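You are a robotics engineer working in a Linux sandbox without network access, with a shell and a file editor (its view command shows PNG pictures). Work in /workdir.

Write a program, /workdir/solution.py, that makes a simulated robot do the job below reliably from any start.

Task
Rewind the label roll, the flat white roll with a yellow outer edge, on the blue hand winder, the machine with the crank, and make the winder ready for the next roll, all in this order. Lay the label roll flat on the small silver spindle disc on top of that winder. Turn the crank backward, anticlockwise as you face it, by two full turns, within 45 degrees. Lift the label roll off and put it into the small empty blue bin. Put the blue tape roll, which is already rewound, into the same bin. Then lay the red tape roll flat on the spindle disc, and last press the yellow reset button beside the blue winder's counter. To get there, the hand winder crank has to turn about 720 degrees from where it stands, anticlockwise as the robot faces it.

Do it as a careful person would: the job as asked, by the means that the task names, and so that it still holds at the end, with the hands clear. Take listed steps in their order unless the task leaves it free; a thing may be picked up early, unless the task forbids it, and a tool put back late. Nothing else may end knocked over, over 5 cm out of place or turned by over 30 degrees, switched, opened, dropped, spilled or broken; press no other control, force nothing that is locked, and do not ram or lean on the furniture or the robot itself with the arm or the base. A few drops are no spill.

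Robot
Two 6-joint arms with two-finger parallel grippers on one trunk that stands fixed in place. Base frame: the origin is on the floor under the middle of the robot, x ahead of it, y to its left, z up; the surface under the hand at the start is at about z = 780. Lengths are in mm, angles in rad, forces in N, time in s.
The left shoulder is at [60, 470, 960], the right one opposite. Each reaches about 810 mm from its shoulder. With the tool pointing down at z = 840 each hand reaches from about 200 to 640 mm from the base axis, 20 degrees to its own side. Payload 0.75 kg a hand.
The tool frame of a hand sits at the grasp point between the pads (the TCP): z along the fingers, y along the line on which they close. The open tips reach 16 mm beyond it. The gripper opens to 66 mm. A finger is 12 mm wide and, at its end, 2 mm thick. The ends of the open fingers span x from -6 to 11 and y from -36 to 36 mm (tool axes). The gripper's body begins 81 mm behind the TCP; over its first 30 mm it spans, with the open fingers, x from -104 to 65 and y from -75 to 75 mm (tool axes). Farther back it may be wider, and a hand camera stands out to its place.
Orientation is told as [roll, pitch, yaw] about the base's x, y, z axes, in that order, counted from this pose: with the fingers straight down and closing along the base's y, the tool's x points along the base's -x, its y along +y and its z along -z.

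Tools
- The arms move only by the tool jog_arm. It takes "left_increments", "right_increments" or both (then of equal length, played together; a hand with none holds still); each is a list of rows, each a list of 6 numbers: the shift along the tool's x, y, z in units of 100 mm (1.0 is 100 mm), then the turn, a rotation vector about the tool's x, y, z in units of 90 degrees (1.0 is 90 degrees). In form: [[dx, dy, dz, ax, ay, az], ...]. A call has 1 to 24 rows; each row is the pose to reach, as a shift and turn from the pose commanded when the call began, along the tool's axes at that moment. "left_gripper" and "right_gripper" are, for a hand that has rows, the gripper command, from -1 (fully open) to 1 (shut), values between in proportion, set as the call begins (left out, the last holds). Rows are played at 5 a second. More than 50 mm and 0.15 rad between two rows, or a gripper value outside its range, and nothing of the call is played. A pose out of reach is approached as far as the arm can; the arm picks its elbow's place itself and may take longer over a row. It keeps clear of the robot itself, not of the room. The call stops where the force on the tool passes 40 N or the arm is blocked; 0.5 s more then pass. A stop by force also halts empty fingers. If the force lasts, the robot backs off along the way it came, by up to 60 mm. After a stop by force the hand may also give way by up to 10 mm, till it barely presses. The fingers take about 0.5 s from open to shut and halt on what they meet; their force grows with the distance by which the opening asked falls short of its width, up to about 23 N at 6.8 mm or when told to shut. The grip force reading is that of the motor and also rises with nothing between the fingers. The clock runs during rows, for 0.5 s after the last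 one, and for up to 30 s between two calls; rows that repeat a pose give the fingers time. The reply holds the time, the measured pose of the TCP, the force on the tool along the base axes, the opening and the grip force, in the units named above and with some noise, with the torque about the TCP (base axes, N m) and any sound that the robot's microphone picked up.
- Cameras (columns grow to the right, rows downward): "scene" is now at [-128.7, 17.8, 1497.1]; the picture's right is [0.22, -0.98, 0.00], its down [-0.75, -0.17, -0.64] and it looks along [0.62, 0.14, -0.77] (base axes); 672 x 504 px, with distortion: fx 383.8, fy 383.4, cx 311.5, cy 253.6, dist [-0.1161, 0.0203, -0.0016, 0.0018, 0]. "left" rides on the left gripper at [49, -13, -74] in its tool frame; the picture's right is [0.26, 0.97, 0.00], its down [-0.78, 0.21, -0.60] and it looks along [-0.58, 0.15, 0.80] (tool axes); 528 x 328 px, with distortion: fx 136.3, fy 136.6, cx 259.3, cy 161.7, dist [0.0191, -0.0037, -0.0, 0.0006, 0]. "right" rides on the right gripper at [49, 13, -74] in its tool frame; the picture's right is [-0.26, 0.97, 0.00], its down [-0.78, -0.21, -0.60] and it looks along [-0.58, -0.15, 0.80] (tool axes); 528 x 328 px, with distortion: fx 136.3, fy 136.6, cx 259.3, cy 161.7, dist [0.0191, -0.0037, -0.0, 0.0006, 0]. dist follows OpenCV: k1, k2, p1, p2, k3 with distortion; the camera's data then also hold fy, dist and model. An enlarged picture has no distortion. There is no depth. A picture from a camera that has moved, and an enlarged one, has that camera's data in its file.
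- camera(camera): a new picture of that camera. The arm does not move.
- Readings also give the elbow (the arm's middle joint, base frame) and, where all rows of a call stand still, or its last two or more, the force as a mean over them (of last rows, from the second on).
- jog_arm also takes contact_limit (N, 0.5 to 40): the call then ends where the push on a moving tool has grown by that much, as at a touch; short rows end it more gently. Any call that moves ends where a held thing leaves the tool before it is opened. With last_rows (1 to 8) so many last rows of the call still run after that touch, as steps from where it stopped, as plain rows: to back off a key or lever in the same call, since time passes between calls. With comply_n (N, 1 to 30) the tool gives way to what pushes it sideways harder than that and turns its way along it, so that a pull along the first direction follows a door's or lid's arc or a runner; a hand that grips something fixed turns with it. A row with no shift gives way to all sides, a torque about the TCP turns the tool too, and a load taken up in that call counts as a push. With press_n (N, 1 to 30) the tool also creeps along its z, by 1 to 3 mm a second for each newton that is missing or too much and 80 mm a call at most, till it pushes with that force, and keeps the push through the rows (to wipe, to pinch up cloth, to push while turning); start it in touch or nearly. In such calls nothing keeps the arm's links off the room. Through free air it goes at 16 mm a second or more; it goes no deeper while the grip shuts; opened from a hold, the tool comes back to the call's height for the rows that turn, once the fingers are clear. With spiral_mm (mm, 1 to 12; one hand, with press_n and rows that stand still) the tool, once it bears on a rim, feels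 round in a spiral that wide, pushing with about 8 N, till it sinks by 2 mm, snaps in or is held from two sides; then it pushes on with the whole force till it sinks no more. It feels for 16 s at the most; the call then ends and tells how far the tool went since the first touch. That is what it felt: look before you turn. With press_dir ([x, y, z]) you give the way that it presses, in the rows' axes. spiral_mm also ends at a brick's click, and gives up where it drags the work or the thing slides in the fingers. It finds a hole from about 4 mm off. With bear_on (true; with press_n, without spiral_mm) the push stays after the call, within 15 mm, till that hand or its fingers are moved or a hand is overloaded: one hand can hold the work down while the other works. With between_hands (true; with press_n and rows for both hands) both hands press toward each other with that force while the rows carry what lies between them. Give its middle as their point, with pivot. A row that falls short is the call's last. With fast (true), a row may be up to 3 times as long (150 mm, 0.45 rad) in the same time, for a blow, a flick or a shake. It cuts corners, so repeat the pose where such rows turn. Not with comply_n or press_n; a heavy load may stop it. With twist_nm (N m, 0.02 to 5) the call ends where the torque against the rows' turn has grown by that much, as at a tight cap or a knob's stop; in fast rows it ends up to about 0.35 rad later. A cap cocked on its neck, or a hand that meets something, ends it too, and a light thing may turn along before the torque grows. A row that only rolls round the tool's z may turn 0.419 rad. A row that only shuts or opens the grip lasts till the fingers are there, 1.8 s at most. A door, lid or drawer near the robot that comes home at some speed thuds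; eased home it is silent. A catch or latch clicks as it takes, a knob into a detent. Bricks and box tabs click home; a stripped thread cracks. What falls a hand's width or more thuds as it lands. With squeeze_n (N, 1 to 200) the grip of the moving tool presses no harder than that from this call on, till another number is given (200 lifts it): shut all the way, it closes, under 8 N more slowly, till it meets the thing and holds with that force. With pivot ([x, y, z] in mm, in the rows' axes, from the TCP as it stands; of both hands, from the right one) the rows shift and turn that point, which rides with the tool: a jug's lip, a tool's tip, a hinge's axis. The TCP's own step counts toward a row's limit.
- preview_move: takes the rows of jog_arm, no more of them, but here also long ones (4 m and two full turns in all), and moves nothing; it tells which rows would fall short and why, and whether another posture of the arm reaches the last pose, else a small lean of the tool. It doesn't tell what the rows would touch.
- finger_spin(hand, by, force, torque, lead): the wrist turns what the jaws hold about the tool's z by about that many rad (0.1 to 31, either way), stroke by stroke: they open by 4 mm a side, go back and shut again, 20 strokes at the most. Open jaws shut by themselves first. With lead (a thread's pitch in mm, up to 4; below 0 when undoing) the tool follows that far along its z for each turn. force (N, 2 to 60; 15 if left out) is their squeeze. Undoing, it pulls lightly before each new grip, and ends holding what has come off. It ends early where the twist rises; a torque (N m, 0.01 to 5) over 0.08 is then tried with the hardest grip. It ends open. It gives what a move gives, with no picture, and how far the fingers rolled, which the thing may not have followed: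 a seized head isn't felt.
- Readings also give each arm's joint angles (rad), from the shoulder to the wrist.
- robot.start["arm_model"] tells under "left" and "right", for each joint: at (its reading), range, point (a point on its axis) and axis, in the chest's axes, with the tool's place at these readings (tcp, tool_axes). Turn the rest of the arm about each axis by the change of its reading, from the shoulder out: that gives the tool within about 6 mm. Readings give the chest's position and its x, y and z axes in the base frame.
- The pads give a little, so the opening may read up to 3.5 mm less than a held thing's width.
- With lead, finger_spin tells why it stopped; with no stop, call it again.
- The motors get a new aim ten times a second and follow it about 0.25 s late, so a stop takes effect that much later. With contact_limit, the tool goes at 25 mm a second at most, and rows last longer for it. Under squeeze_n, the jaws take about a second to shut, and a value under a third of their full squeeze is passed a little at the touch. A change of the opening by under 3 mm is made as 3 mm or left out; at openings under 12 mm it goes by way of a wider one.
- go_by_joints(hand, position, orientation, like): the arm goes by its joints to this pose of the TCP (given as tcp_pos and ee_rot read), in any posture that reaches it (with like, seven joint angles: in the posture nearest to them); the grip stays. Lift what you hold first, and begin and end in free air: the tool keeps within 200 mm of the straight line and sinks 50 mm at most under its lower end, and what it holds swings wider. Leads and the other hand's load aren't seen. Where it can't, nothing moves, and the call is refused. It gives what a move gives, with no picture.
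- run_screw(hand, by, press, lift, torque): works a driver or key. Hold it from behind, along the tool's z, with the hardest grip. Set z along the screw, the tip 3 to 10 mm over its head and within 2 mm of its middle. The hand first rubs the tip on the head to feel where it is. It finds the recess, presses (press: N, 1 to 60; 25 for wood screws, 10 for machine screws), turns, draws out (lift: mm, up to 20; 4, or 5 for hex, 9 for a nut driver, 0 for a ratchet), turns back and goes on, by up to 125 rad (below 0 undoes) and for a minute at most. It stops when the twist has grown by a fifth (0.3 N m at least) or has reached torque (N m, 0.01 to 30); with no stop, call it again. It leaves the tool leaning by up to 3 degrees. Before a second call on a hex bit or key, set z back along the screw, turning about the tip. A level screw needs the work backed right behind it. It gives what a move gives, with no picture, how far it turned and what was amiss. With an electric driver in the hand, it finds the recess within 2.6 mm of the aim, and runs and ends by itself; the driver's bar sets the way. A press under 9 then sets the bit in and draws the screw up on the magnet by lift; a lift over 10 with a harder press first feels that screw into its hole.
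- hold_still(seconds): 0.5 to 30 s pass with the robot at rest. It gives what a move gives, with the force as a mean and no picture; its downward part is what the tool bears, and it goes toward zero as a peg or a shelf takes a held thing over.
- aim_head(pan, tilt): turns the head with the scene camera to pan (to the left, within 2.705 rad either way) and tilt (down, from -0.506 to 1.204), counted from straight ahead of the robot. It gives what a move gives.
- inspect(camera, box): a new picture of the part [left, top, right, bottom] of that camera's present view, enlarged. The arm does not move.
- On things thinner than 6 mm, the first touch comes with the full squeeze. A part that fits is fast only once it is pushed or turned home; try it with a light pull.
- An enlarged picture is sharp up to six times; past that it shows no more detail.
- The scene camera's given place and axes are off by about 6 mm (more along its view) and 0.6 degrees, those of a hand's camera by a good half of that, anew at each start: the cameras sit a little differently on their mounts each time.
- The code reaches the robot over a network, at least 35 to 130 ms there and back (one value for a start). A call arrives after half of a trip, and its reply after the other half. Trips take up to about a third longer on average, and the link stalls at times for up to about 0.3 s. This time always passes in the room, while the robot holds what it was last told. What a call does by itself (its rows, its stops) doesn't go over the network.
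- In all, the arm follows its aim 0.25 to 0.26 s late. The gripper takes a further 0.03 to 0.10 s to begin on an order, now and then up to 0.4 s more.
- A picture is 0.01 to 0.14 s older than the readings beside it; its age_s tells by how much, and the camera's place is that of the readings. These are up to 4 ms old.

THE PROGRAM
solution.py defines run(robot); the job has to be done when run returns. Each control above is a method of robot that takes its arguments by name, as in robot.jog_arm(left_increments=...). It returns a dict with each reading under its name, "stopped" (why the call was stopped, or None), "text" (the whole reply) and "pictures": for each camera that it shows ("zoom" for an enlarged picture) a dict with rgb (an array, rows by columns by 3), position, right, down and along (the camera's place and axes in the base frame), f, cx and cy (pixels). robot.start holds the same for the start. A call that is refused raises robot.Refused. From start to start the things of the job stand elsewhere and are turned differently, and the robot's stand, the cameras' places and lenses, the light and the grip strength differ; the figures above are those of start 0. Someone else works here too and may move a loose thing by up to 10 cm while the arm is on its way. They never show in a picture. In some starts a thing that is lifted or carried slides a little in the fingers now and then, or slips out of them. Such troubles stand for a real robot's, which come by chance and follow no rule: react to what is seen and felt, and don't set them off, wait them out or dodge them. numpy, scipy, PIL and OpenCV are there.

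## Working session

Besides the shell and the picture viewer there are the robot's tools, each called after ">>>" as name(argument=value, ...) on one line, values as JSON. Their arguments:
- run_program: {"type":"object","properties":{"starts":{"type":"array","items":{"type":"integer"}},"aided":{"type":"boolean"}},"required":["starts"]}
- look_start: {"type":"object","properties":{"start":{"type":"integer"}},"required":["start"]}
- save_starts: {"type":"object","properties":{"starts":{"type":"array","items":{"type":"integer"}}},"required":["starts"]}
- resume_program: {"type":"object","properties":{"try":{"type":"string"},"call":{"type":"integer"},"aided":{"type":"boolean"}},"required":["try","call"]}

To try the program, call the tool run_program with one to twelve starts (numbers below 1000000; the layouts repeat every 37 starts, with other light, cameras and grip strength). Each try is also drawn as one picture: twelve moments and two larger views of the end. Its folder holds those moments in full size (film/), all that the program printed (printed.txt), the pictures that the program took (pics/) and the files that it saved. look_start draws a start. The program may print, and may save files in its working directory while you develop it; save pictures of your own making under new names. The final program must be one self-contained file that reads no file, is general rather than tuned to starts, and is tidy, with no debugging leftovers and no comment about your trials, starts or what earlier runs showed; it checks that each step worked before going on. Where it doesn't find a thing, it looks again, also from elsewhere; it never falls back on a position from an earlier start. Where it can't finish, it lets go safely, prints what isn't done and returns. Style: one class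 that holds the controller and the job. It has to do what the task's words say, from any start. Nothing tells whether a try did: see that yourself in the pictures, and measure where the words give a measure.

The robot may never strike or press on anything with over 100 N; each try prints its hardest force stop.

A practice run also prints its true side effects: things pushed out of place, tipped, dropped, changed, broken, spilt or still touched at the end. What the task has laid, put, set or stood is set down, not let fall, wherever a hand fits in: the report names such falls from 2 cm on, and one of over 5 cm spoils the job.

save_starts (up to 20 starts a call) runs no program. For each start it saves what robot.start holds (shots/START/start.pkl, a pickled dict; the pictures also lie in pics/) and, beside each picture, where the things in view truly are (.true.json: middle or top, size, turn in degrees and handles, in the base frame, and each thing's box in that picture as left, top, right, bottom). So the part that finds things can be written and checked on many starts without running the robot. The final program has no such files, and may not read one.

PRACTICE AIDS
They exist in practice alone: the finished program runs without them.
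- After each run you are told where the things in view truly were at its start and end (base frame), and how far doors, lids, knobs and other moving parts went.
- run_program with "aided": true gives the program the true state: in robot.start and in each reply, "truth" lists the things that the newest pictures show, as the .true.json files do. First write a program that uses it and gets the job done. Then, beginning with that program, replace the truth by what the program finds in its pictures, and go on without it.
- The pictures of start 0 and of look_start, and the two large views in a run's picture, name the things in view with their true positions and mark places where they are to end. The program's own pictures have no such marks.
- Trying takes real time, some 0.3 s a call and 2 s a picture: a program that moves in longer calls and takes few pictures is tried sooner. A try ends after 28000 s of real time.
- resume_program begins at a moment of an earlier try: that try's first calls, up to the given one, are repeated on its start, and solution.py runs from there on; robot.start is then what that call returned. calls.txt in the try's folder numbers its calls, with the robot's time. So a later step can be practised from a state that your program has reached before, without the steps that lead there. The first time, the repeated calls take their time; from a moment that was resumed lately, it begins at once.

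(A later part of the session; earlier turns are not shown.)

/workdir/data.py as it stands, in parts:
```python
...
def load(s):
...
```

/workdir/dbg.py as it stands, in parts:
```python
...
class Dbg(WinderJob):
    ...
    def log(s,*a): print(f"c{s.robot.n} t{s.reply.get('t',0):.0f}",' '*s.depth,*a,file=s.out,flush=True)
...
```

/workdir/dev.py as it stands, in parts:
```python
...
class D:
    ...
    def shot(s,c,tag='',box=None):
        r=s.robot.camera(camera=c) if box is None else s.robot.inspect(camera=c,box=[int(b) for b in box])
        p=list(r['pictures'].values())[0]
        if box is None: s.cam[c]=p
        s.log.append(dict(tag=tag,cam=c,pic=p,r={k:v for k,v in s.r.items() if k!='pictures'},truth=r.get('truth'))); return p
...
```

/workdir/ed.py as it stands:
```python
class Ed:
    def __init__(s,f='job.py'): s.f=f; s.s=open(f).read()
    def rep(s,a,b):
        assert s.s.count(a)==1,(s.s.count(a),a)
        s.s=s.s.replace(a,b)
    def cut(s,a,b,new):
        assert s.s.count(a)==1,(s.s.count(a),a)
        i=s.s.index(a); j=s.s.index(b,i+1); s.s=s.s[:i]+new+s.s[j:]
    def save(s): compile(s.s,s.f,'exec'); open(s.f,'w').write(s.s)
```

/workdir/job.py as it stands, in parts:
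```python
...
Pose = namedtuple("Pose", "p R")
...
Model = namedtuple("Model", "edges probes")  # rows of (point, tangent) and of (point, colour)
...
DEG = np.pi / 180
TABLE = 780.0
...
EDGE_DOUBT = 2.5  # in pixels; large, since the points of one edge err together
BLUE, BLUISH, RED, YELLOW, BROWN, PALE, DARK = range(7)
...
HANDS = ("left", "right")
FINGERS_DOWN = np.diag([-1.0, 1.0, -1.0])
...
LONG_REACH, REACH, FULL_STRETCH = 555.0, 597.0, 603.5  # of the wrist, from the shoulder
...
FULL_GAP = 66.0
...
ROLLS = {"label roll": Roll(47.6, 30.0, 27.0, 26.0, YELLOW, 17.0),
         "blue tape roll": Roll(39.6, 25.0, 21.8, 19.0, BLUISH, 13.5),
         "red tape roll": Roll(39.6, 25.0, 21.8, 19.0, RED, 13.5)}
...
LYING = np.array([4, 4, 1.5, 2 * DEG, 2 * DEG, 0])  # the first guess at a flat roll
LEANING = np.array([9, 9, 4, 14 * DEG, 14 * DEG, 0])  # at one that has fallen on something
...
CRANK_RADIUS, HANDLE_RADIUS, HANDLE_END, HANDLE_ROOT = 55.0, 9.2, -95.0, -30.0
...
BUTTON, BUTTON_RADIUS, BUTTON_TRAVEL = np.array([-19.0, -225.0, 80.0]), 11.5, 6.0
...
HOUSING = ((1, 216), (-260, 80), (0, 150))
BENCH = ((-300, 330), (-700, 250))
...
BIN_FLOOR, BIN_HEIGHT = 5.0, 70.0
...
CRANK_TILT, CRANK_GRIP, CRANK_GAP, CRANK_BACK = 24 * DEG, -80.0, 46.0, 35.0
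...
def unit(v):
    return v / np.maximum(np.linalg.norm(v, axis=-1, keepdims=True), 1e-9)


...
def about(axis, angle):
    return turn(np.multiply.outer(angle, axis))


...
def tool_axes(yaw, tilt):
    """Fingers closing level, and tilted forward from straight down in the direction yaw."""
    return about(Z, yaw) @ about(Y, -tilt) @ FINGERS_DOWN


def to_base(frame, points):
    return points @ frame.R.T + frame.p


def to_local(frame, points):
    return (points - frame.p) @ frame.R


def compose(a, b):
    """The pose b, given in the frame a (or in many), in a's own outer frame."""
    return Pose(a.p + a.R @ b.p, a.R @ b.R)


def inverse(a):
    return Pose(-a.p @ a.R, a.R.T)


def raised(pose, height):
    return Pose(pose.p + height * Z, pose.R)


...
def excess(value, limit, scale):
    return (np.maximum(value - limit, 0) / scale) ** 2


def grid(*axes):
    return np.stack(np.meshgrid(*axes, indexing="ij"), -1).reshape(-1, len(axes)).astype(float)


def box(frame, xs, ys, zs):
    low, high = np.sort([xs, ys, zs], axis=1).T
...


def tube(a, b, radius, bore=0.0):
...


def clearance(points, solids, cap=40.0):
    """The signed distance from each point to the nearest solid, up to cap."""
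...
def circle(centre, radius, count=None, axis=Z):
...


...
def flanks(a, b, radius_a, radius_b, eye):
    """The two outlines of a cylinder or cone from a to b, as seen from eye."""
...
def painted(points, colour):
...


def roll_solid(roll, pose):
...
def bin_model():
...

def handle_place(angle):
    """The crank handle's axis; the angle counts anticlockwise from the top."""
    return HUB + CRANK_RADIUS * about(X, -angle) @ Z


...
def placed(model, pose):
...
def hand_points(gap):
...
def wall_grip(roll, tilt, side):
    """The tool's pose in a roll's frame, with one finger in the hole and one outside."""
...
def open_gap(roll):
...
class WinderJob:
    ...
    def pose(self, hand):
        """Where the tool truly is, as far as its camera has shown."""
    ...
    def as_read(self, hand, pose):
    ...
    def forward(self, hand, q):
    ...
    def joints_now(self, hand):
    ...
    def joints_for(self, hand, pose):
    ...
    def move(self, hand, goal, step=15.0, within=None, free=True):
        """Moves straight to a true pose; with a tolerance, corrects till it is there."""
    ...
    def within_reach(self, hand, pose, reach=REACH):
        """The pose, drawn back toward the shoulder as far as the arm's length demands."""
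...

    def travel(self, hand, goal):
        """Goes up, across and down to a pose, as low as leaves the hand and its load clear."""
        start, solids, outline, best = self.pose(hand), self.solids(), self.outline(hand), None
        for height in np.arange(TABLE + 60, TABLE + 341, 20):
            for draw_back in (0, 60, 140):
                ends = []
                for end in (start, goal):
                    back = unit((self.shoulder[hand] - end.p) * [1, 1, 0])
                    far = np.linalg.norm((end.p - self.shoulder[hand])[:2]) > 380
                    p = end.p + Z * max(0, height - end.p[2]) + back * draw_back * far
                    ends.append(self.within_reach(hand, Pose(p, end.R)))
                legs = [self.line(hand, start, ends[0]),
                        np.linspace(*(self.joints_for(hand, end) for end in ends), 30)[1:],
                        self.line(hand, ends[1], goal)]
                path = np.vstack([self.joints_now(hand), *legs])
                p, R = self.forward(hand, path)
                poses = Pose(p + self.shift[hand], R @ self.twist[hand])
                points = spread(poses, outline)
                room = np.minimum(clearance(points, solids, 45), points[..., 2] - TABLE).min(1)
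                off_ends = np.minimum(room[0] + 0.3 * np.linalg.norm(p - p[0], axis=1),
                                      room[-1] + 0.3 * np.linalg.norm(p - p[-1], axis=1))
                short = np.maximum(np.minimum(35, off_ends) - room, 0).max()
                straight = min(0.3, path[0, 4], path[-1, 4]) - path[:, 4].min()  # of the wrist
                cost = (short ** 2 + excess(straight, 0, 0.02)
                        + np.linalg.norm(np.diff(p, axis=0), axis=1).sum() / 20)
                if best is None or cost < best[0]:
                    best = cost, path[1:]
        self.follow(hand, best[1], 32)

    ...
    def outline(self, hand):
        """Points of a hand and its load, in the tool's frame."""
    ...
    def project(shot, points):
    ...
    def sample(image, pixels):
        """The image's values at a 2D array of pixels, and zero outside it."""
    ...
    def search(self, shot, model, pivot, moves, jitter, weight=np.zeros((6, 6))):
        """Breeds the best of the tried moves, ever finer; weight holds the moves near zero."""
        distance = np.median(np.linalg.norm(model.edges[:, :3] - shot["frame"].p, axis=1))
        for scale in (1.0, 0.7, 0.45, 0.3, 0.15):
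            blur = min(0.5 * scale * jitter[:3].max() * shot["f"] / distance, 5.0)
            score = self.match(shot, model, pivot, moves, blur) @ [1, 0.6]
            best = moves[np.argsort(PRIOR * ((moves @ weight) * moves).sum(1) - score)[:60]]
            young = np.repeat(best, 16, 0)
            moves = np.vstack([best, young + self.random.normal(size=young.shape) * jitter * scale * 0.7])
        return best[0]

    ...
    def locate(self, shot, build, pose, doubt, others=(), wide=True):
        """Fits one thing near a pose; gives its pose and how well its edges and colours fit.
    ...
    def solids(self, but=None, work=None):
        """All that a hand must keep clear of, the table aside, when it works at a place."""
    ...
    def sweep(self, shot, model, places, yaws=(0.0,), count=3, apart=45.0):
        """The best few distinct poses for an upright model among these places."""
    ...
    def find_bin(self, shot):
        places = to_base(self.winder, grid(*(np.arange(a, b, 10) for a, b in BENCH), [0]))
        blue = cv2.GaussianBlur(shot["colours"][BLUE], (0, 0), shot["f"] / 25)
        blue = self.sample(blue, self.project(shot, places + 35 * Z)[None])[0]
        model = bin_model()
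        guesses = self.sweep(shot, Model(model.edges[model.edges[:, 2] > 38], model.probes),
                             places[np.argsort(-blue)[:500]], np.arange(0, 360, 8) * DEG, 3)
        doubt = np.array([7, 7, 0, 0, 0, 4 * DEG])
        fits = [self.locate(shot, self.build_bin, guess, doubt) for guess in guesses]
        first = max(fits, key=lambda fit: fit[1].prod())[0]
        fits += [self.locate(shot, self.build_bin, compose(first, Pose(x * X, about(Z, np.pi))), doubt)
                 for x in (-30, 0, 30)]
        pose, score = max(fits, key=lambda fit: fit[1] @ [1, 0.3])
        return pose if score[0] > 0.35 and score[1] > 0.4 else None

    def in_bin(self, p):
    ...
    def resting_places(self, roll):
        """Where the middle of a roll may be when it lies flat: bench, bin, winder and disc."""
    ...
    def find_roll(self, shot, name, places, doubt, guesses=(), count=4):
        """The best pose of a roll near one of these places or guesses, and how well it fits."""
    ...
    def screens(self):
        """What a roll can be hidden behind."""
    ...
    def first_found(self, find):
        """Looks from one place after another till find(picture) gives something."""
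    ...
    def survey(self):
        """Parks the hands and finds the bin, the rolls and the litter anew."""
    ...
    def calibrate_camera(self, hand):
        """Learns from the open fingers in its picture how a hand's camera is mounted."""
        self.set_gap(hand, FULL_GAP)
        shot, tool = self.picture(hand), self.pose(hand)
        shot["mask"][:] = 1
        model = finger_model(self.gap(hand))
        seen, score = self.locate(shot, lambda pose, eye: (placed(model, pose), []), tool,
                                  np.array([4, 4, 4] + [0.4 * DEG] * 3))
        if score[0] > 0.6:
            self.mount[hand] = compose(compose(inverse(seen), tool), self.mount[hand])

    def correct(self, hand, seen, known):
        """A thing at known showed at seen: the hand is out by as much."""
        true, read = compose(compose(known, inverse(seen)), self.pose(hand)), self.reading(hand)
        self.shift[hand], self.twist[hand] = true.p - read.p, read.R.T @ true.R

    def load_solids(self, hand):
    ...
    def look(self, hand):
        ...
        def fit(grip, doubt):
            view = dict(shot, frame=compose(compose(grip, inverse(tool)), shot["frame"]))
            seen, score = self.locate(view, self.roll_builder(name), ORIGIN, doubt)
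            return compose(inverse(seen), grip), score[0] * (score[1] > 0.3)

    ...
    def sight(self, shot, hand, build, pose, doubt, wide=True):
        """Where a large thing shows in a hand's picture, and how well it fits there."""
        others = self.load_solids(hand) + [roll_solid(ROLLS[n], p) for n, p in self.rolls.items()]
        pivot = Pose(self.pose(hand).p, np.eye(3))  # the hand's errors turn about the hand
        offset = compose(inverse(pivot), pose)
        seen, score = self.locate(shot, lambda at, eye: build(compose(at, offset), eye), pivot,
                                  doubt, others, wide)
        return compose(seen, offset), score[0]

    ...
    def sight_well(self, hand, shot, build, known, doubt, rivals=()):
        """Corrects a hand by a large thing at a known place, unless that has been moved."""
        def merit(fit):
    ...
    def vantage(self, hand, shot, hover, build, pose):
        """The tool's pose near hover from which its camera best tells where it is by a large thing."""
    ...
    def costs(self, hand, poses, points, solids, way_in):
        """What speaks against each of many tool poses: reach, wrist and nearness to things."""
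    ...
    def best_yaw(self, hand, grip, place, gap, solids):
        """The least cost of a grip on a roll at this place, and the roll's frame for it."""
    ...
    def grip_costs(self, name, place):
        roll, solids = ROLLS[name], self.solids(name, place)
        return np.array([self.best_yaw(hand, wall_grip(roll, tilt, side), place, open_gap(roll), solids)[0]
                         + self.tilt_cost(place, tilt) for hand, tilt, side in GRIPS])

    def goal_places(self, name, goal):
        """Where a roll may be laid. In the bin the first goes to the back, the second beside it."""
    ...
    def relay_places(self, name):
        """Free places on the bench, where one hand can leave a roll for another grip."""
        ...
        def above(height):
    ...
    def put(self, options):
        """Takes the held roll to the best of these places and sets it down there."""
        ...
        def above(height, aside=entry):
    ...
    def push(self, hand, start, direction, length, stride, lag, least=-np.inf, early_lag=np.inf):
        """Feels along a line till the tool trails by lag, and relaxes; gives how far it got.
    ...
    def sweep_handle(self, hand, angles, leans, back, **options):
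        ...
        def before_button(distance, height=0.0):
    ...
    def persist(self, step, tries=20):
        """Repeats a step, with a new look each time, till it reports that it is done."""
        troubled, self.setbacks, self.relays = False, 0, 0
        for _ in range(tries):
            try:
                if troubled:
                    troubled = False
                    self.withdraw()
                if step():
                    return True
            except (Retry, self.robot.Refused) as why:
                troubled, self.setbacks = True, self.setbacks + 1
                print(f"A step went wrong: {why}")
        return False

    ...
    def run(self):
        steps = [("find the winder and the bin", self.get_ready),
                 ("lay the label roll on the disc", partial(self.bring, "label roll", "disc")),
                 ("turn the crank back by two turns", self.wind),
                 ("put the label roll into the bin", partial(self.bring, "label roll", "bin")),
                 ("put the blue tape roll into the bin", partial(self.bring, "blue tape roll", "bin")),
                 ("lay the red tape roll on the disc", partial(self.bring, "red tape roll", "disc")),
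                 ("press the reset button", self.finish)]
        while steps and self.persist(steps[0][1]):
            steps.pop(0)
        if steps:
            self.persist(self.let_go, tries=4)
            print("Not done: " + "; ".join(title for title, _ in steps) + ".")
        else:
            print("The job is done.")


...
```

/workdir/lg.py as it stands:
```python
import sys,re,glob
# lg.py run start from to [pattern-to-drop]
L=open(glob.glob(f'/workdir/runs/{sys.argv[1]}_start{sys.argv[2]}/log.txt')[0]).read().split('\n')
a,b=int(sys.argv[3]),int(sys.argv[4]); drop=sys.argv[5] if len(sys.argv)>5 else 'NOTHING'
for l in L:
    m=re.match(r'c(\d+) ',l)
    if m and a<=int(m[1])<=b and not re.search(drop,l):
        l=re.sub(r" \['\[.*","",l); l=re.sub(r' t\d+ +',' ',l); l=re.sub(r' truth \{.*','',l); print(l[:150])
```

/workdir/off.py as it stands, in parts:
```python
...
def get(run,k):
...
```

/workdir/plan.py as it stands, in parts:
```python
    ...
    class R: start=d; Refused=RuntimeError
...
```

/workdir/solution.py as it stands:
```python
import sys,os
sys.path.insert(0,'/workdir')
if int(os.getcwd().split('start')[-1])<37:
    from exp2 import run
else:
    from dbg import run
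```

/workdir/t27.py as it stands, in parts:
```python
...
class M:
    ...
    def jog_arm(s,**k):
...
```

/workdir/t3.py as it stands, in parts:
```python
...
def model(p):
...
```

```bash
cd /workdir; python3 lg.py 019 4 22 45 'find_bin|find_roll|corr ' | cut -c1-150; python3 - <<'E'
import pickle,glob
for f in sorted(glob.glob('runs/019_start4/raw/*.pkl'))[9:12]:
    raw,st,tr=pickle.load(open(f,'rb')); print(f[-7:],st['reply']['right_joint angles'])
E
for s in 53 83 90; do echo == $s; grep -B3 -A2 "REPLY.*40 N" runs/019_start$s/log.txt | sed 's/truth.*//' | cut -c1-130; done; grep -h DIST runs/019_*/log.txt
```

```text
c22 cwd /workdir/runs/019_start4 D 780
c23 gap r 36 -> 36.1
c24 travel r [568 -88 855] err [-2.8 -1.6 -2.0] tilt 54 q [0.65 0.67 1.56 0.01 -0.03 -0.00] r470 trim [-0 2 -6 -10 1 10]
c26 gap r 14 -> 14.0
c27 move r [564 -91 802] err [1.1 1.1 -0.8] 0.4d n 1 F [-13 -8 8]
c30 move r [639 -34 802] err [-2.6 2.4 -3.5] 0.5d n 3 F [-23 -20 6]
c31 move r [624 -41 829] err [-0.1 0.4 -5.9] 0.2d n 1 F [22 20 -8]
c32 withdraw 
c33 withdraw 
c34 withdraw 
c35 DIST 697.9320237618098
c35 bring red tape roll disc
c36 bring #10 EXC Retry('the right arm falls short of its way') []
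c36 withdraw 
c36 bring red tape roll disc
c37 travel r [320 -500 1000] err [39.7 31.4 42.9] tilt 15 q [0.06 -0.46 2.14 -0.09 1.01 0.08] r341 trim [-40 9 40 26 40 -40]
c39 draw_nearer right red tape roll
c40 gap r 36 -> 36.1
c42 travel r [660 -23 865] err [-0.9 -1.2 -5.7] tilt 56 q [0.65 1.12 0.65 -0.09 0.42 0.04] r590 trim [0 -2 -2 -4 -2 4]
c44 move r [662 -21 831] err [-0.2 -0.6 -2.0] 0.5d n 1 F [-25 -22 8]
010.pkl [0.646, 0.674, 0.0, 1.562, -0.051, -0.028, 0.051]
011.pkl [-0.077, -0.442, 0.0, 2.241, -0.04, 1.107, -0.01]
012.pkl [0.646, 1.124, 0.0, 0.653, -0.082, 0.417, 0.033]
== 53
c349 t522   move l [596 164 866] err [-0.4 0.9 -2.0] 0.5d n 1 F [-18 16 3]
c350 t522   move l [598 164 866] err [-1.3 0.8 -2.3] 0.3d n 1 F [-24 18 5]
c351 t523   move l [601 164 866] err [-3.4 0.8 -2.4] 0.6d n 1 F [-29 21 7]
c352 t523   REPLY jog_arm [] stopped in row 1 (left hand): the force on the tool passed its limit at 40 N (th
c352 t524   push #54 got 16.6 of 23 
c353 t526   move l [539 164 866] err [2.9 -2.8 9.0] 1.7d n 1 F [14 -15 -7]
== 83
c78 t127   corr l [-0.3 2.2 -0.8] [0.2 0.3 0.0] shift [-17.8 7.8 -7.5] tw [2.5 2.2 -1.1]
c78 t127   sight_crank #20 149 
c79 t131   move l [538 320 820] err [-0.1 0.3 -0.4] 0.1d n 1 F [4 -3 4]
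c80 t131   REPLY jog_arm [] stopped in row 1 (left hand): the force on the tool passed its limit at 40 N (th
c80 t132   wind #20 EXC Retry('stopped in row 1 (left hand): the force on the tool passed its limit at 40 N (the readings are from
c80 t132  withdraw 
--
c397 t599   move l [589 68 866] err [-1.4 -2.1 -0.6] 0.1d n 1 F [-19 18 4]
c398 t600   move l [592 68 866] err [-2.2 -1.9 -0.8] 0.0d n 1 F [-20 19 5]
c399 t601   move l [594 68 866] err [-3.8 -2.9 -1.3] 0.3d n 1 F [-27 26 6]
c400 t601   REPLY jog_arm [] stopped in row 1 (left hand): the force on the tool passed its limit at 40 N (th
c400 t602   push #67 got 16.2 of 23 
c401 t604   move l [532 69 866] err [3.2 -1.1 12.1] 1.1d n 1 F [15 -16 -7]
== 90
c340 t504   move l [588 175 866] err [-0.6 -2.5 -0.5] 0.5d n 1 F [-18 16 4]
c341 t505   move l [591 175 866] err [-1.8 -2.4 -0.5] 0.3d n 1 F [-21 17 4]
c342 t506   move l [593 175 866] err [-3.9 -2.5 -0.5] 0.6d n 1 F [-26 16 8]
c343 t506   REPLY jog_arm [] stopped in row 1 (left hand): the force on the tool passed its limit at 40 N (th
c343 t507   push #54 got 16.2 of 23 
c344 t509   move l [531 175 866] err [4.8 -3.9 9.4] 1.8d n 1 F [14 -15 -7]
c34 t66  DIST 779.7107727008251
c36 t72  DIST 779.093475509676
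c35 t67  DIST 697.9320237618098
```

```bash
cd /workdir && python3 - <<'E'
from ed import Ed
e=Ed('job.py')
e.rep('''    def travel(self, hand, goal):
''','''    def bent(self, hand, pose):
        """The pose, tipped down where the wrist would be so straight that the arm loses its way."""
        waist, _, _, _, wrist, _ = self.joints_for(hand, pose)
        return Pose(pose.p, about(about(Z, waist) @ Y, max(0.36 - wrist, 0)) @ pose.R)

    def travel(self, hand, goal):
''')
e.rep('''ends.append(self.within_reach(hand, Pose(p, end.R)))''','''ends.append(self.within_reach(hand, self.bent(hand, Pose(p, end.R))))''')
e.rep('''            except (Retry, self.robot.Refused) as why:
''','''            except (Retry, self.robot.Refused, ValueError, LookupError, cv2.error) as why:
''')
e.save()
E
cat > t34.py <<'E'
from off import *
j,sh,T=get('019_start4',10); h='right'
def setpose(P):
    r=j.as_read(h,P); j.reply[h+'_tcp_pos']=r.p; j.reply[h+'_ee_rot']=Rotation.from_matrix(r.R@FINGERS_DOWN).as_euler('xyz')
for p in ([624,-41,823],[568,-88,855],[660,-23,865]):
    setpose(Pose(np.array(p,float),j.pose(h).R))
    j.follow=lambda hand,path,step:print(p,'q4',j.joints_now(h)[4].round(2),path[:10,4].round(2),path[:,4].min().round(2),'q3',np.abs(path[:,3]).max().round(2),'z',j.forward(h,path).p[:,2].min().round())
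    j.travel(h,Pose(j.shoulder[h]+[260,-30,40],tool_axes(-.1,15*DEG)))
E
python3 t34.py; python3 t27.py | tail -1; awk 'length>100' job.py | wc -l; awk 'length>110' job.py | wc -l
python3 - <<'E'
import re,ast
s=open('/workdir/job.py').read(); t=ast.parse(s)
names=[n.name for n in ast.walk(t) if isinstance(n,ast.FunctionDef)]
names+=[x.id for n in t.body if isinstance(n,ast.Assign) for tg in n.targets for x in ast.walk(tg) if isinstance(x,ast.Name)]
names+=list(set(re.findall(r'self\.(\w+)',s)))
print([n for n in set(names) if len(re.findall(r'\b'+n+r'\b',s))<2])
for f in ast.walk(t):
    if isinstance(f,ast.FunctionDef):
        st={x.id for x in ast.walk(f) if isinstance(x,ast.Name) and isinstance(x.ctx,ast.Store)}|{a.arg for a in f.args.args}
        ld={x.id for x in ast.walk(f) if isinstance(x,ast.Name) and isinstance(x.ctx,ast.Load)}
        u=st-ld-{'_','self'}
        if u: print(f.name,u)
E
awk 'length>100{print NR": "$0}' job.py
```

```text
[624, -41, 823] q4 0.15 [0.15 0.17 0.2  0.23 0.27 0.32 0.38 0.44 0.47 0.49] 0.15 q3 0.03 z 846.0
[568, -88, 855] q4 -0.02 [0.05 0.13 0.21 0.3  0.38 0.47 0.56 0.65 0.67 0.68] 0.05 q3 0.02 z 864.0
[660, -23, 865] q4 0.42 [0.38 0.36 0.36 0.38 0.41 0.44 0.49 0.54 0.57 0.59] 0.36 q3 0.02 z 893.0
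150 [34.88  0.13] 3.3306690738754696e-15 [-0. -0.  0.] [-2.16  0.31  0.93]
56
4
['__init__']
build_bin {'eye'}
198:             radial = np.maximum(r - solid.half[0], solid.bore - r) if solid.bore else r - solid.half[0]
233:     outs = [cos * unit(view) + s * np.sqrt(1 - cos ** 2) * unit(np.cross(axis, view)) for s in (1, -1)]
252:     outward = [(unit(eye - ring[:, :3]) * np.cross(ring[:, 3:], Z)).sum(1) for ring in (outer, inner)]
253:     probes = [painted(outer[outward[0] > 0.28], roll.colour), painted(inner[outward[1] < -0.2], BROWN),
273:     probes = [grid([-98], np.arange(-50, 51, 20), [25, 50]), grid([88], np.arange(-50, 51, 20), [22])]
296:     edges = [circle(tubes[0][0], HANDLE_RADIUS, axis=X)] + [flanks(a, b, r, r, eye) for a, b, r in tubes]
310:              flanks(DISC, DISC + PIN_HEIGHT * Z, 5.8, 3.0, eye), circle(np.array([107.0, -170, top + 3]), 70)]
441:         self.reply = self.robot.jog_arm(**{hand + "_increments": np.asarray(rows).tolist()}, **options)
466:         In a stretched arm that friction can read as a force that stops a free move; it is restarted.
570:         rims = np.vstack([circle(-Z * roll.height / 2, r, 24)[:, :3] for r in (roll.radius, roll.hole)])
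574:         """Takes a hand out of the scene camera's way; a held roll stays level and over the bench."""
614:             shot["frame"] = compose(compose(true, self.mount[camera]), compose(inverse(read), frame))
655:         return np.stack([shot["f"] * x + shot["cx"], shot.get("fy", shot["f"]) * y + shot["cy"]], -1)
690:                 rows = rows[self.sample(shot["mask"], self.project(shot, rows[:, :3])[None])[0] > 0.9]
729:             moves = np.vstack([best, young + self.random.normal(size=young.shape) * jitter * scale * 0.7])
764:                 trust = (merit.max(1) > 0) / (1 + (errors / (width / 2.5)) ** 2) ** 2 / EDGE_DOUBT ** 2
816:         return [box(pose, *HOUSING)] + [tube(to_base(pose, a), to_base(pose, b), r) for a, b, r in tubes]
828:         solids += [roll_solid(ROLLS[name], pose) for name, pose in self.rolls.items() if name != but]
857:             pose, score = max((self.locate(close, self.build_winder, pose, scale * doubt) for _ in range(2)),
866:         """Corrects the scene camera so that the winder stands upright on the table; gives its pose."""
870:         self.mount["scene"] = compose(self.mount["scene"], compose(inverse(frame), compose(error, frame)))
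884:         fits += [self.locate(shot, self.build_bin, compose(first, Pose(x * X, about(Z, np.pi))), doubt)
901:         taken = [roll_solid(ROLLS[name], pose)._replace(bore=0.0) for name, pose in self.rolls.items()]
918:                 leant = max((self.locate(shot, build, start, LEANING, self.screens()) for start in starts),
943:             lines = lines * (cv2.morphologyEx(wide, cv2.MORPH_OPEN, np.ones(straight, np.uint8)) < 0.025)
991:         known = {name: compose(compose(found, inverse(self.bin)), pose) if self.in_bin(pose.p) else pose
1018:         self.litter = [s for s in self.litter if np.linalg.norm(s.p - pose.p) > ROLLS[name].radius + 15]
1114:         """The tool's pose near hover from which its camera best tells where it is by a large thing."""
1141:         rim = placed(Model(model.edges[model.edges[:, 2] > 38], model.probes[:0]), self.bin._replace(p=0))
1142:         rivals = self.sweep(shot, rim, self.bin.p + grid(steps, steps, [0]), np.arange(-24, 25, 6) * DEG, 3, 25)
1143:         self.sight_well(hand, shot, self.build_bin, self.bin, doubt, [Pose(p, R @ self.bin.R) for p, R in rivals])
1187:         """Random costs that grow with the setbacks, so that a failed way is not always taken again."""
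1195:             cost += (excess(reach, LONG_REACH - 15, 18) + excess(reach, 575, 7) + excess(reach, REACH - 5, 2)
1223:         return np.array([self.best_yaw(hand, wall_grip(roll, tilt, side), place, open_gap(roll), solids)[0]
1234:         spots = grid(np.arange(back, 83 - roll.radius, 2), (-side, side), [BIN_FLOOR + roll.height / 2])
1237:             room = np.minimum(room, np.linalg.norm((spots - p)[:, :2], axis=1) - radius - roll.radius)
1239:         return [Pose(to_base(self.bin, good[good[:, 1] == y][0]), np.eye(3)) for y in np.unique(good[:, 1])]
1244:         spots = to_base(self.winder, grid(np.arange(BENCH[0][0] + 85, 200, 10), np.arange(-500, 60, 10), [0]))
1245:         room = clearance(spots[:, None] + np.outer([5, 35, 66], Z), self.solids(but=name), 130).min(1)
1260:         options = [(goal, place, 0.0, self.grip_costs(name, place)) for place in self.goal_places(name, goal)]
1345:         return kind, frame.p, compose(frame, Pose(np.array([0, aside, roll.radius * abs(lean)]), about(Y, lean)))
1351:         points = np.vstack([to_base(raised(tool, height), self.outline(hand)) for height in (62, 38)])
1354:         return offsets[np.argmin(excess(reach, REACH - 8, 3) + 0.1 * np.linalg.norm(offsets, axis=1) - room)]
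1375:             self.travel(hand, self.vantage(hand, shot, self.within_reach(hand, above(high)), build, pose))
1388:         left_over = low - self.push(hand, above(low, aside=0), -Z, low + 32, 4.0, 7.0, low - 6, 14.0)
1433:             if clearance(to_base(pose, hand_points(0)), self.solids()).min() < 25 or pose.p[2] < TABLE + 50:
1450:             ranges = {hand: np.hypot(*(self.as_read(hand, self.rolls[name]).p - self.shoulder[hand])[:2])
1463:         self.put([("bench", place, cost, None) for place, cost in self.relay_places(self.load.name)])
1477:         eye, angles = to_local(self.winder, shot["frame"].p), self.crank + np.arange(-180, 180) * DEG
1535:                 self.sweep_handle(hand, (self.crank, self.crank), (last_lean, lean), CRANK_BACK, step=20)
1556:         cost = sum(self.costs(hand, Pose(p - back * inward, R), hand_points(gap), self.solids(), -30 * inward)
1570:         travel = self.push(hand, before_button(8), inward, 8 + BUTTON_TRAVEL + 9, 2.5, 4.0, 11.0) - 8
1592:         self.travel("left", compose(self.winder, Pose(np.array([-150.0, -40, 190]), tool_axes(-0.15, 30 * DEG))))
1595:         self.shift["right"] = self.usual_shift = 0.6 * self.shift["left"]  # the scene camera's share
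1635:                  ("put the blue tape roll into the bin", partial(self.bring, "blue tape roll", "bin")),
1636:                  ("lay the red tape roll on the disc", partial(self.bring, "red tape roll", "disc")),
```

```bash
cd /workdir && cp job.py v/job_020_pre.py && python3 - <<'E'
from ed import Ed
e=Ed('job.py'); R=e.rep
R('''            radial = np.maximum(r - solid.half[0], solid.bore - r) if solid.bore else r - solid.half[0]
''','''            radial = np.maximum(r - solid.half[0], solid.bore - r if solid.bore else -np.inf)
''')
R('''    outs = [cos * unit(view) + s * np.sqrt(1 - cos ** 2) * unit(np.cross(axis, view)) for s in (1, -1)]
''','''    across = np.sqrt(1 - cos ** 2) * unit(np.cross(axis, view))
    outs = [cos * unit(view) + across, cos * unit(view) - across]
''')
R('''    outward = [(unit(eye - ring[:, :3]) * np.cross(ring[:, 3:], Z)).sum(1) for ring in (outer, inner)]
    probes = [painted(outer[outward[0] > 0.28], roll.colour), painted(inner[outward[1] < -0.2], BROWN),
''','''    facing = [(unit(eye - c[:, :3]) * np.cross(c[:, 3:], Z)).sum(1) for c in (outer, inner)]
    probes = [painted(outer[facing[0] > 0.28], roll.colour),
              painted(inner[facing[1] < -0.2], BROWN),
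''')
R('''    probes = [grid([-98], np.arange(-50, 51, 20), [25, 50]), grid([88], np.arange(-50, 51, 20), [22])]
''','''    across = np.arange(-50, 51, 20)
    probes = [grid([-98], across, [25, 50]), grid([88], across, [22])]
''')
R('''    edges = [circle(tubes[0][0], HANDLE_RADIUS, axis=X)] + [flanks(a, b, r, r, eye) for a, b, r in tubes]
    return Model(np.vstack(edges), painted(circle(tubes[0][0], HANDLE_RADIUS / 2, 8, X), DARK))
''','''    end = tubes[0][0]
    edges = [circle(end, HANDLE_RADIUS, axis=X)] + [flanks(a, b, r, r, eye) for a, b, r in tubes]
    return Model(np.vstack(edges), painted(circle(end, HANDLE_RADIUS / 2, 8, X), DARK))
''')
R('''3.0, eye), circle(np.array([107.0, -170, top + 3]), 70)]''','''3.0, eye),
             circle(np.array([107.0, -170, top + 3]), 70)]''')
R('''        self.reply = self.robot.jog_arm(**{hand + "_increments": np.asarray(rows).tolist()}, **options)
''','''        options[hand + "_increments"] = np.asarray(rows).tolist()
        self.reply = self.robot.jog_arm(**options)
''')
R('''        In a stretched arm that friction can read as a force that stops a free move; it is restarted.
''','''        In a stretched arm that friction can read as a force; a free move so stopped is restarted.
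''')
R('''        rims = np.vstack([circle(-Z * roll.height / 2, r, 24)[:, :3] for r in (roll.radius, roll.hole)])
        return np.vstack([points, to_local(self.load.grip, rims)])
''','''        rims = [circle(-Z * roll.height / 2, r, 24)[:, :3] for r in (roll.radius, roll.hole)]
        return np.vstack([points, to_local(self.load.grip, np.vstack(rims))])
''')
R('''"""Takes a hand out of the scene camera's way; a held roll stays level and over the bench."""''','''"""Takes a hand out of the scene camera's way; a held roll stays level, over the bench."""''')
R('''            shot["frame"] = compose(compose(true, self.mount[camera]), compose(inverse(read), frame))
''','''            shot["frame"] = compose(true, self.mount[camera], inverse(read), frame)
''')
R('''def compose(a, b):
    """The pose b, given in the frame a (or in many), in a's own outer frame."""
    return Pose(a.p + a.R @ b.p, a.R @ b.R)
''','''def compose(a, b, *more):
    """The pose b, given in the frame a (or in many), in a's own outer frame; and so on."""
    pose = Pose(a.p + a.R @ b.p, a.R @ b.R)
    return compose(pose, *more) if more else pose
''')
R('''        return np.stack([shot["f"] * x + shot["cx"], shot.get("fy", shot["f"]) * y + shot["cy"]], -1)
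''','''        fx, fy = shot["f"], shot.get("fy", shot["f"])
        return np.stack([fx * x + shot["cx"], fy * y + shot["cy"]], -1)
''')
R('''                rows = rows[self.sample(shot["mask"], self.project(shot, rows[:, :3])[None])[0] > 0.9]
''','''                pixels = self.project(shot, rows[:, :3])
                rows = rows[self.sample(shot["mask"], pixels[None])[0] > 0.9]
''')
R('''            young = np.repeat(best, 16, 0)
            moves = np.vstack([best, young + self.random.normal(size=young.shape) * jitter * scale * 0.7])
''','''            young = self.random.normal(np.repeat(best, 16, 0), 0.7 * scale * jitter)
            moves = np.vstack([best, young])
''')
R('''                trust = (merit.max(1) > 0) / (1 + (errors / (width / 2.5)) ** 2) ** 2 / EDGE_DOUBT ** 2
''','''                trust = (merit.max(1) > 0) / ((1 + (2.5 * errors / width) ** 2) * EDGE_DOUBT) ** 2
''')
R('''        return [box(pose, *HOUSING)] + [tube(to_base(pose, a), to_base(pose, b), r) for a, b, r in tubes]
''','''        return [box(pose, *HOUSING),
                *(tube(to_base(pose, a), to_base(pose, b), radius) for a, b, radius in tubes)]
''')
R('''        solids += [roll_solid(ROLLS[name], pose) for name, pose in self.rolls.items() if name != but]
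        return solids + self.litter
''','''        return solids + self.roll_solids(but) + self.litter

    def roll_solids(self, but=None):
        return [roll_solid(ROLLS[name], pose) for name, pose in self.rolls.items() if name != but]
''')
R('''        others = self.load_solids(hand) + [roll_solid(ROLLS[n], p) for n, p in self.rolls.items()]
''','''        others = self.load_solids(hand) + self.roll_solids()
''')
R('''        taken = [roll_solid(ROLLS[name], pose)._replace(bore=0.0) for name, pose in self.rolls.items()]
''','''        taken = [solid._replace(bore=0.0) for solid in self.roll_solids()]
''')
R('''            pose, score = max((self.locate(close, self.build_winder, pose, scale * doubt) for _ in range(2)),
                              key=lambda fit: fit[1][0])
''','''            fits = [self.locate(close, self.build_winder, pose, scale * doubt) for _ in range(2)]
            pose, score = max(fits, key=lambda fit: fit[1][0])
''')
R('''"""Corrects the scene camera so that the winder stands upright on the table; gives its pose."""''','''"""Corrects the scene camera so that the winder stands level on the table; gives its pose."""''') if False else None
R('''"""Corrects the scene camera so that the winder stands upright on the table; gives its pose."""''','''"""Corrects the scene camera by the winder, which stands on the table; gives its pose."""''')
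R('''compose(self.mount["scene"], compose(inverse(frame), compose(error, frame)))''','''compose(self.mount["scene"], inverse(frame), error, frame)''')
R('''        fits += [self.locate(shot, self.build_bin, compose(first, Pose(x * X, about(Z, np.pi))), doubt)
                 for x in (-30, 0, 30)]
''','''        turned = [compose(first, Pose(x * X, about(Z, np.pi))) for x in (-30, 0, 30)]
        fits += [self.locate(shot, self.build_bin, guess, doubt) for guess in turned]
''')
R('''                leant = max((self.locate(shot, build, start, LEANING, self.screens()) for start in starts),
                            key=lambda fit: fit[1].prod())
''','''                fits = [self.locate(shot, build, at, LEANING, self.screens()) for at in starts]
                leant = max(fits, key=lambda fit: fit[1].prod())
''')
R('''            lines = lines * (cv2.morphologyEx(wide, cv2.MORPH_OPEN, np.ones(straight, np.uint8)) < 0.025)
''','''            lines *= cv2.morphologyEx(wide, cv2.MORPH_OPEN, np.ones(straight, np.uint8)) < 0.025
''')
R('''        known = {name: compose(compose(found, inverse(self.bin)), pose) if self.in_bin(pose.p) else pose
''','''        known = {name: compose(found, inverse(self.bin), pose) if self.in_bin(pose.p) else pose
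''')
R('''        self.litter = [s for s in self.litter if np.linalg.norm(s.p - pose.p) > ROLLS[name].radius + 15]
''','''        self.litter = [bit for bit in self.litter
                       if np.linalg.norm(bit.p - pose.p) > ROLLS[name].radius + 15]
''')
R('''"""The tool's pose near hover from which its camera best tells where it is by a large thing."""''','''"""The tool's pose near hover from which a large thing best tells where the tool is."""''')
R('''        model = bin_model()
        rim = placed(Model(model.edges[model.edges[:, 2] > 38], model.probes[:0]), self.bin._replace(p=0))
        rivals = self.sweep(shot, rim, self.bin.p + grid(steps, steps, [0]), np.arange(-24, 25, 6) * DEG, 3, 25)
        self.sight_well(hand, shot, self.build_bin, self.bin, doubt, [Pose(p, R @ self.bin.R) for p, R in rivals])
''','''        rim = placed(bin_rim()._replace(probes=np.zeros((0, 4))), self.bin._replace(p=0))
        places, yaws = self.bin.p + grid(steps, steps, [0]), np.arange(-24, 25, 6) * DEG
        rivals = [Pose(p, R @ self.bin.R) for p, R in self.sweep(shot, rim, places, yaws, 3, 25)]
        self.sight_well(hand, shot, self.build_bin, self.bin, doubt, rivals)
''')
R('''        model = bin_model()
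        guesses = self.sweep(shot, Model(model.edges[model.edges[:, 2] > 38], model.probes),
                             places[np.argsort(-blue)[:500]], np.arange(0, 360, 8) * DEG, 3)
''','''        places = places[np.argsort(-blue)[:500]]
        guesses = self.sweep(shot, bin_rim(), places, np.arange(0, 360, 8) * DEG, 3)
''')
R('''def handle_place(angle):''','''def bin_rim():
    """The part of the bin's model that shows from all sides."""
    edges, probes = bin_model()
    return Model(edges[edges[:, 2] > 38], probes)


def handle_place(angle):''')
R('''"""Random costs that grow with the setbacks, so that a failed way is not always taken again."""''','''"""Random costs that grow with the setbacks, so that a failed way gives way to others."""''')
R('''            cost += (excess(reach, LONG_REACH - 15, 18) + excess(reach, 575, 7) + excess(reach, REACH - 5, 2)
                     + excess(-reach, -260, 20)
''','''            cost += (excess(reach, LONG_REACH - 15, 18) + excess(reach, 575, 7)
                     + excess(reach, REACH - 5, 2) + excess(-reach, -260, 20)
''')
R('''        roll, solids = ROLLS[name], self.solids(name, place)
        return np.array([self.best_yaw(hand, wall_grip(roll, tilt, side), place, open_gap(roll), solids)[0]
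''','''        roll, gap, solids = ROLLS[name], open_gap(ROLLS[name]), self.solids(name, place)
        return np.array([self.best_yaw(hand, wall_grip(roll, tilt, side), place, gap, solids)[0]
''')
R('''        spots = grid(np.arange(back, 83 - roll.radius, 2), (-side, side), [BIN_FLOOR + roll.height / 2])
''','''        xs = np.arange(back, 83 - roll.radius, 2)
        spots = grid(xs, (-side, side), [BIN_FLOOR + roll.height / 2])
''')
R('''            room = np.minimum(room, np.linalg.norm((spots - p)[:, :2], axis=1) - radius - roll.radius)
''','''            room = np.minimum(room, np.hypot(*(spots - p).T[:2]) - radius - roll.radius)
''')
R('''        return [Pose(to_base(self.bin, good[good[:, 1] == y][0]), np.eye(3)) for y in np.unique(good[:, 1])]
''','''        rearmost = [good[good[:, 1] == y][0] for y in np.unique(good[:, 1])]
        return [Pose(to_base(self.bin, spot), np.eye(3)) for spot in rearmost]
''')
R('''        spots = to_base(self.winder, grid(np.arange(BENCH[0][0] + 85, 200, 10), np.arange(-500, 60, 10), [0]))
        room = clearance(spots[:, None] + np.outer([5, 35, 66], Z), self.solids(but=name), 130).min(1)
''','''        spots = grid(np.arange(BENCH[0][0] + 85, 200, 10), np.arange(-500, 60, 10), [0])
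        spots = to_base(self.winder, spots)
        columns = spots[:, None] + np.outer([5, 35, 66], Z)
        room = clearance(columns, self.solids(but=name), 130).min(1)
''')
R('''        options = [(goal, place, 0.0, self.grip_costs(name, place)) for place in self.goal_places(name, goal)]
''','''        options = [(goal, place, 0.0, self.grip_costs(name, place))
                   for place in self.goal_places(name, goal)]
''')
R('''        return kind, frame.p, compose(frame, Pose(np.array([0, aside, roll.radius * abs(lean)]), about(Y, lean)))
''','''        offset = np.array([0, aside, roll.radius * abs(lean)])
        return kind, frame.p, compose(frame, Pose(offset, about(Y, lean)))
''')
R('''        points = np.vstack([to_base(raised(tool, height), self.outline(hand)) for height in (62, 38)])
''','''        points = np.vstack([to_base(raised(tool, z), self.outline(hand)) for z in (62, 38)])
''')
R('''        return offsets[np.argmin(excess(reach, REACH - 8, 3) + 0.1 * np.linalg.norm(offsets, axis=1) - room)]
''','''        cost = excess(reach, REACH - 8, 3) + 0.1 * np.linalg.norm(offsets, axis=1) - room
        return offsets[cost.argmin()]
''')
R('''            self.travel(hand, self.vantage(hand, shot, self.within_reach(hand, above(high)), build, pose))
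''','''            hover = self.within_reach(hand, above(high))
            self.travel(hand, self.vantage(hand, shot, hover, build, pose))
''')
R('''        left_over = low - self.push(hand, above(low, aside=0), -Z, low + 32, 4.0, 7.0, low - 6, 14.0)
        if not -22 < left_over < (35 if kind == "bin" else 14):
''','''        sunk = self.push(hand, above(low, aside=0), -Z, low + 32, 4.0, 7.0, low - 6, 14.0)
        if not -22 < low - sunk < (35 if kind == "bin" else 14):
''')
R('''            if clearance(to_base(pose, hand_points(0)), self.solids()).min() < 25 or pose.p[2] < TABLE + 50:
''','''            room = clearance(to_base(pose, hand_points(0)), self.solids()).min()
            if room < 25 or pose.p[2] < TABLE + 50:
''')
R('''            ranges = {hand: np.hypot(*(self.as_read(hand, self.rolls[name]).p - self.shoulder[hand])[:2])
                      for hand in HANDS}
''','''            ranges = {h: np.hypot(*(self.as_read(h, self.rolls[name]).p - self.shoulder[h])[:2])
                      for h in HANDS}
''')
R('''        self.put([("bench", place, cost, None) for place, cost in self.relay_places(self.load.name)])
''','''        places = self.relay_places(self.load.name)
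        self.put([("bench", place, cost, None) for place, cost in places])
''')
R('''        eye, angles = to_local(self.winder, shot["frame"].p), self.crank + np.arange(-180, 180) * DEG
''','''        eye = to_local(self.winder, shot["frame"].p)
        angles = self.crank + np.arange(-180, 180) * DEG
''')
R('''self.sweep_handle(hand, (self.crank, self.crank), (last_lean, lean), CRANK_BACK, step=20)''','''self.sweep_handle(hand, [self.crank] * 2, (last_lean, lean), CRANK_BACK, step=20)''')
R('''        cost = sum(self.costs(hand, Pose(p - back * inward, R), hand_points(gap), self.solids(), -30 * inward)
                   for back, gap in ((10, 0), (35, FULL_GAP)))
''','''        cost = sum(self.costs(hand, Pose(p - back * inward, R), hand_points(gap), self.solids(),
                              -30 * inward) for back, gap in ((10, 0), (35, FULL_GAP)))
''')
R('''        travel = self.push(hand, before_button(8), inward, 8 + BUTTON_TRAVEL + 9, 2.5, 4.0, 11.0) - 8
        self.move(hand, before_button(50), step=10)
        return 2 < travel < BUTTON_TRAVEL + 4.5
''','''        pushed = self.push(hand, before_button(8), inward, 8 + BUTTON_TRAVEL + 9, 2.5, 4.0, 11.0)
        self.move(hand, before_button(50), step=10)
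        return 2 < pushed - 8 < BUTTON_TRAVEL + 4.5
''')
R('''        self.travel("left", compose(self.winder, Pose(np.array([-150.0, -40, 190]), tool_axes(-0.15, 30 * DEG))))
''','''        lookout = Pose(np.array([-150.0, -40, 190]), tool_axes(-0.15, 30 * DEG))
        self.travel("left", compose(self.winder, lookout))
''')
R('''        self.shift["right"] = self.usual_shift = 0.6 * self.shift["left"]  # the scene camera's share
''','''        self.usual_shift = 0.6 * self.shift["left"]  # the scene camera's share of that error
        self.shift["right"] = self.usual_shift
''')
R('''        steps = [("find the winder and the bin", self.get_ready),
                 ("lay the label roll on the disc", partial(self.bring, "label roll", "disc")),
                 ("turn the crank back by two turns", self.wind),
                 ("put the label roll into the bin", partial(self.bring, "label roll", "bin")),
                 ("put the blue tape roll into the bin", partial(self.bring, "blue tape roll", "bin")),
                 ("lay the red tape roll on the disc", partial(self.bring, "red tape roll", "disc")),
                 ("press the reset button", self.finish)]
''','''        def moving(name, goal):
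            return f"take the {name} to the {goal}", partial(self.bring, name, goal)

        steps = [("find the winder and the bin", self.get_ready),
                 moving("label roll", "disc"),
                 ("turn the crank back by two turns", self.wind),
                 moving("label roll", "bin"),
                 moving("blue tape roll", "bin"),
                 moving("red tape roll", "disc"),
                 ("press the reset button", self.finish)]
''')
R('''compose(compose(inverse(seen), tool), self.mount[hand])''','''compose(inverse(seen), tool, self.mount[hand])''')
R('''compose(compose(known, inverse(seen)), self.pose(hand))''','''compose(known, inverse(seen), self.pose(hand))''')
R('''compose(compose(grip, inverse(tool)), shot["frame"])''','''compose(grip, inverse(tool), shot["frame"])''')
e.save()
E
awk 'length>100{print NR": "$0}' job.py; wc -l job.py; python3 t27.py | tail -1; python3 t31.py | cut -c1-150; (python3 plan.py 3 9 16 28) | cut -c1-200
```

```text
1682 job.py
150 [34.88  0.13] 3.3306690738754696e-15 [-0. -0.  0.] [-2.16  0.31  0.93]
017_start53 13 the label roll has swung round in the fingers [-1.24 36.13 13.12] [-7.27 38.26 17.23] tilt 57.33084104566091 17.232349014101136 [-0.29 
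017_start53 14 the label roll has swung round in the fingers [-1.24 36.13 13.12] [-6.13 37.74 16.42] tilt 57.33084104566091 15.256109003059796 [-0.26 
017_start53 16 the label roll has swung round in the fingers [-1.24 36.13 13.12] [-6.77 38.63 20.77] tilt 57.33084104566091 14.592668589113147 [-0.25 
017_start53 17 the label roll has swung round in the fingers [-1.24 36.13 13.12] [-5.83 37.47 16.33] tilt 57.33084104566091 14.093089084071615 [-0.24 
014_start28 39 the label roll has swung round in the fingers [ 0.   36.3  13.37] [-4.06 37.96 15.4 ] tilt 45.99999999999999 22.363636304687994 [-0.38 
013_start10 35 ok [ 2.04 38.13 13.51] [-1.45 37.5  22.09] tilt 37.01060276890509 49.3401270848927 [-0.7   0.28 -0.65] [0.61 0.85] 1.0315370559692383
 3 | l43:3>0 | l33:2>1 r30:1>3 (-46,12,18) rm6 e12,-12 | r25:2>0 (38,-20,14) rm14 e-0,16 ov-3 | r41:2>0 l43:3>0
 9 | l59:5>1 | l49:4>3 r30:0>1 (-46,12,18) rm8 e12,-12 | r25:6>1 (38,-20,14) rm13 e0,16 ov-3 | r38:2>0 l59:5>1
16 | l54:6>0 | l46:5>6 (-46,12,18) rm3 e4,-4 | l30:0>2 (38,-20,15) rm5 e0,16 ov-3 | r46:2>7 l59:5>1
28 | l43:3>0 | l33:2>1 r25:2>1 (-46,12,18) rm8 e12,-12 | r33:4>2 (38,-20,14) rm11 e-0,12 ov-3 | r46:3>2 l43:2>0
5.939565658569336
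```

```bash
cd /workdir && cp job.py v/job_020.py && cat > exp3.py <<'E'
"""dev experiment: visits all lookouts and logs what they find; then takes a roll found from a lookout"""
import dbg,os,re
from job import *
def fn(s):
    s.persist(s.get_ready); s.survey(); known=dict(s.rolls); b=s.bin; best={}
    def find(shot):
        o=s.find_bin(shot); s.log('LOOK',shot['cam'],'bin',None if o is None else (o.p-b.p).round())
        for name in ROLLS:
            s.rolls={n:p for n,p in known.items() if n!=name}
            pose,merit=s.find_roll(shot,name,s.resting_places(ROLLS[name]),2*LYING)
            s.log('LOOK',shot['cam'],name,round(merit,2),(pose.p-known[name].p).round())
        s.rolls=dict(known)
    s.persist(lambda:s.first_found(find) or True,2)
def run(robot): dbg.run(robot,fn)
E
printf "import sys\nsys.path.insert(0,'/workdir')\nfrom exp3 import run\n" > solution.py
```

```text
(no output)
```

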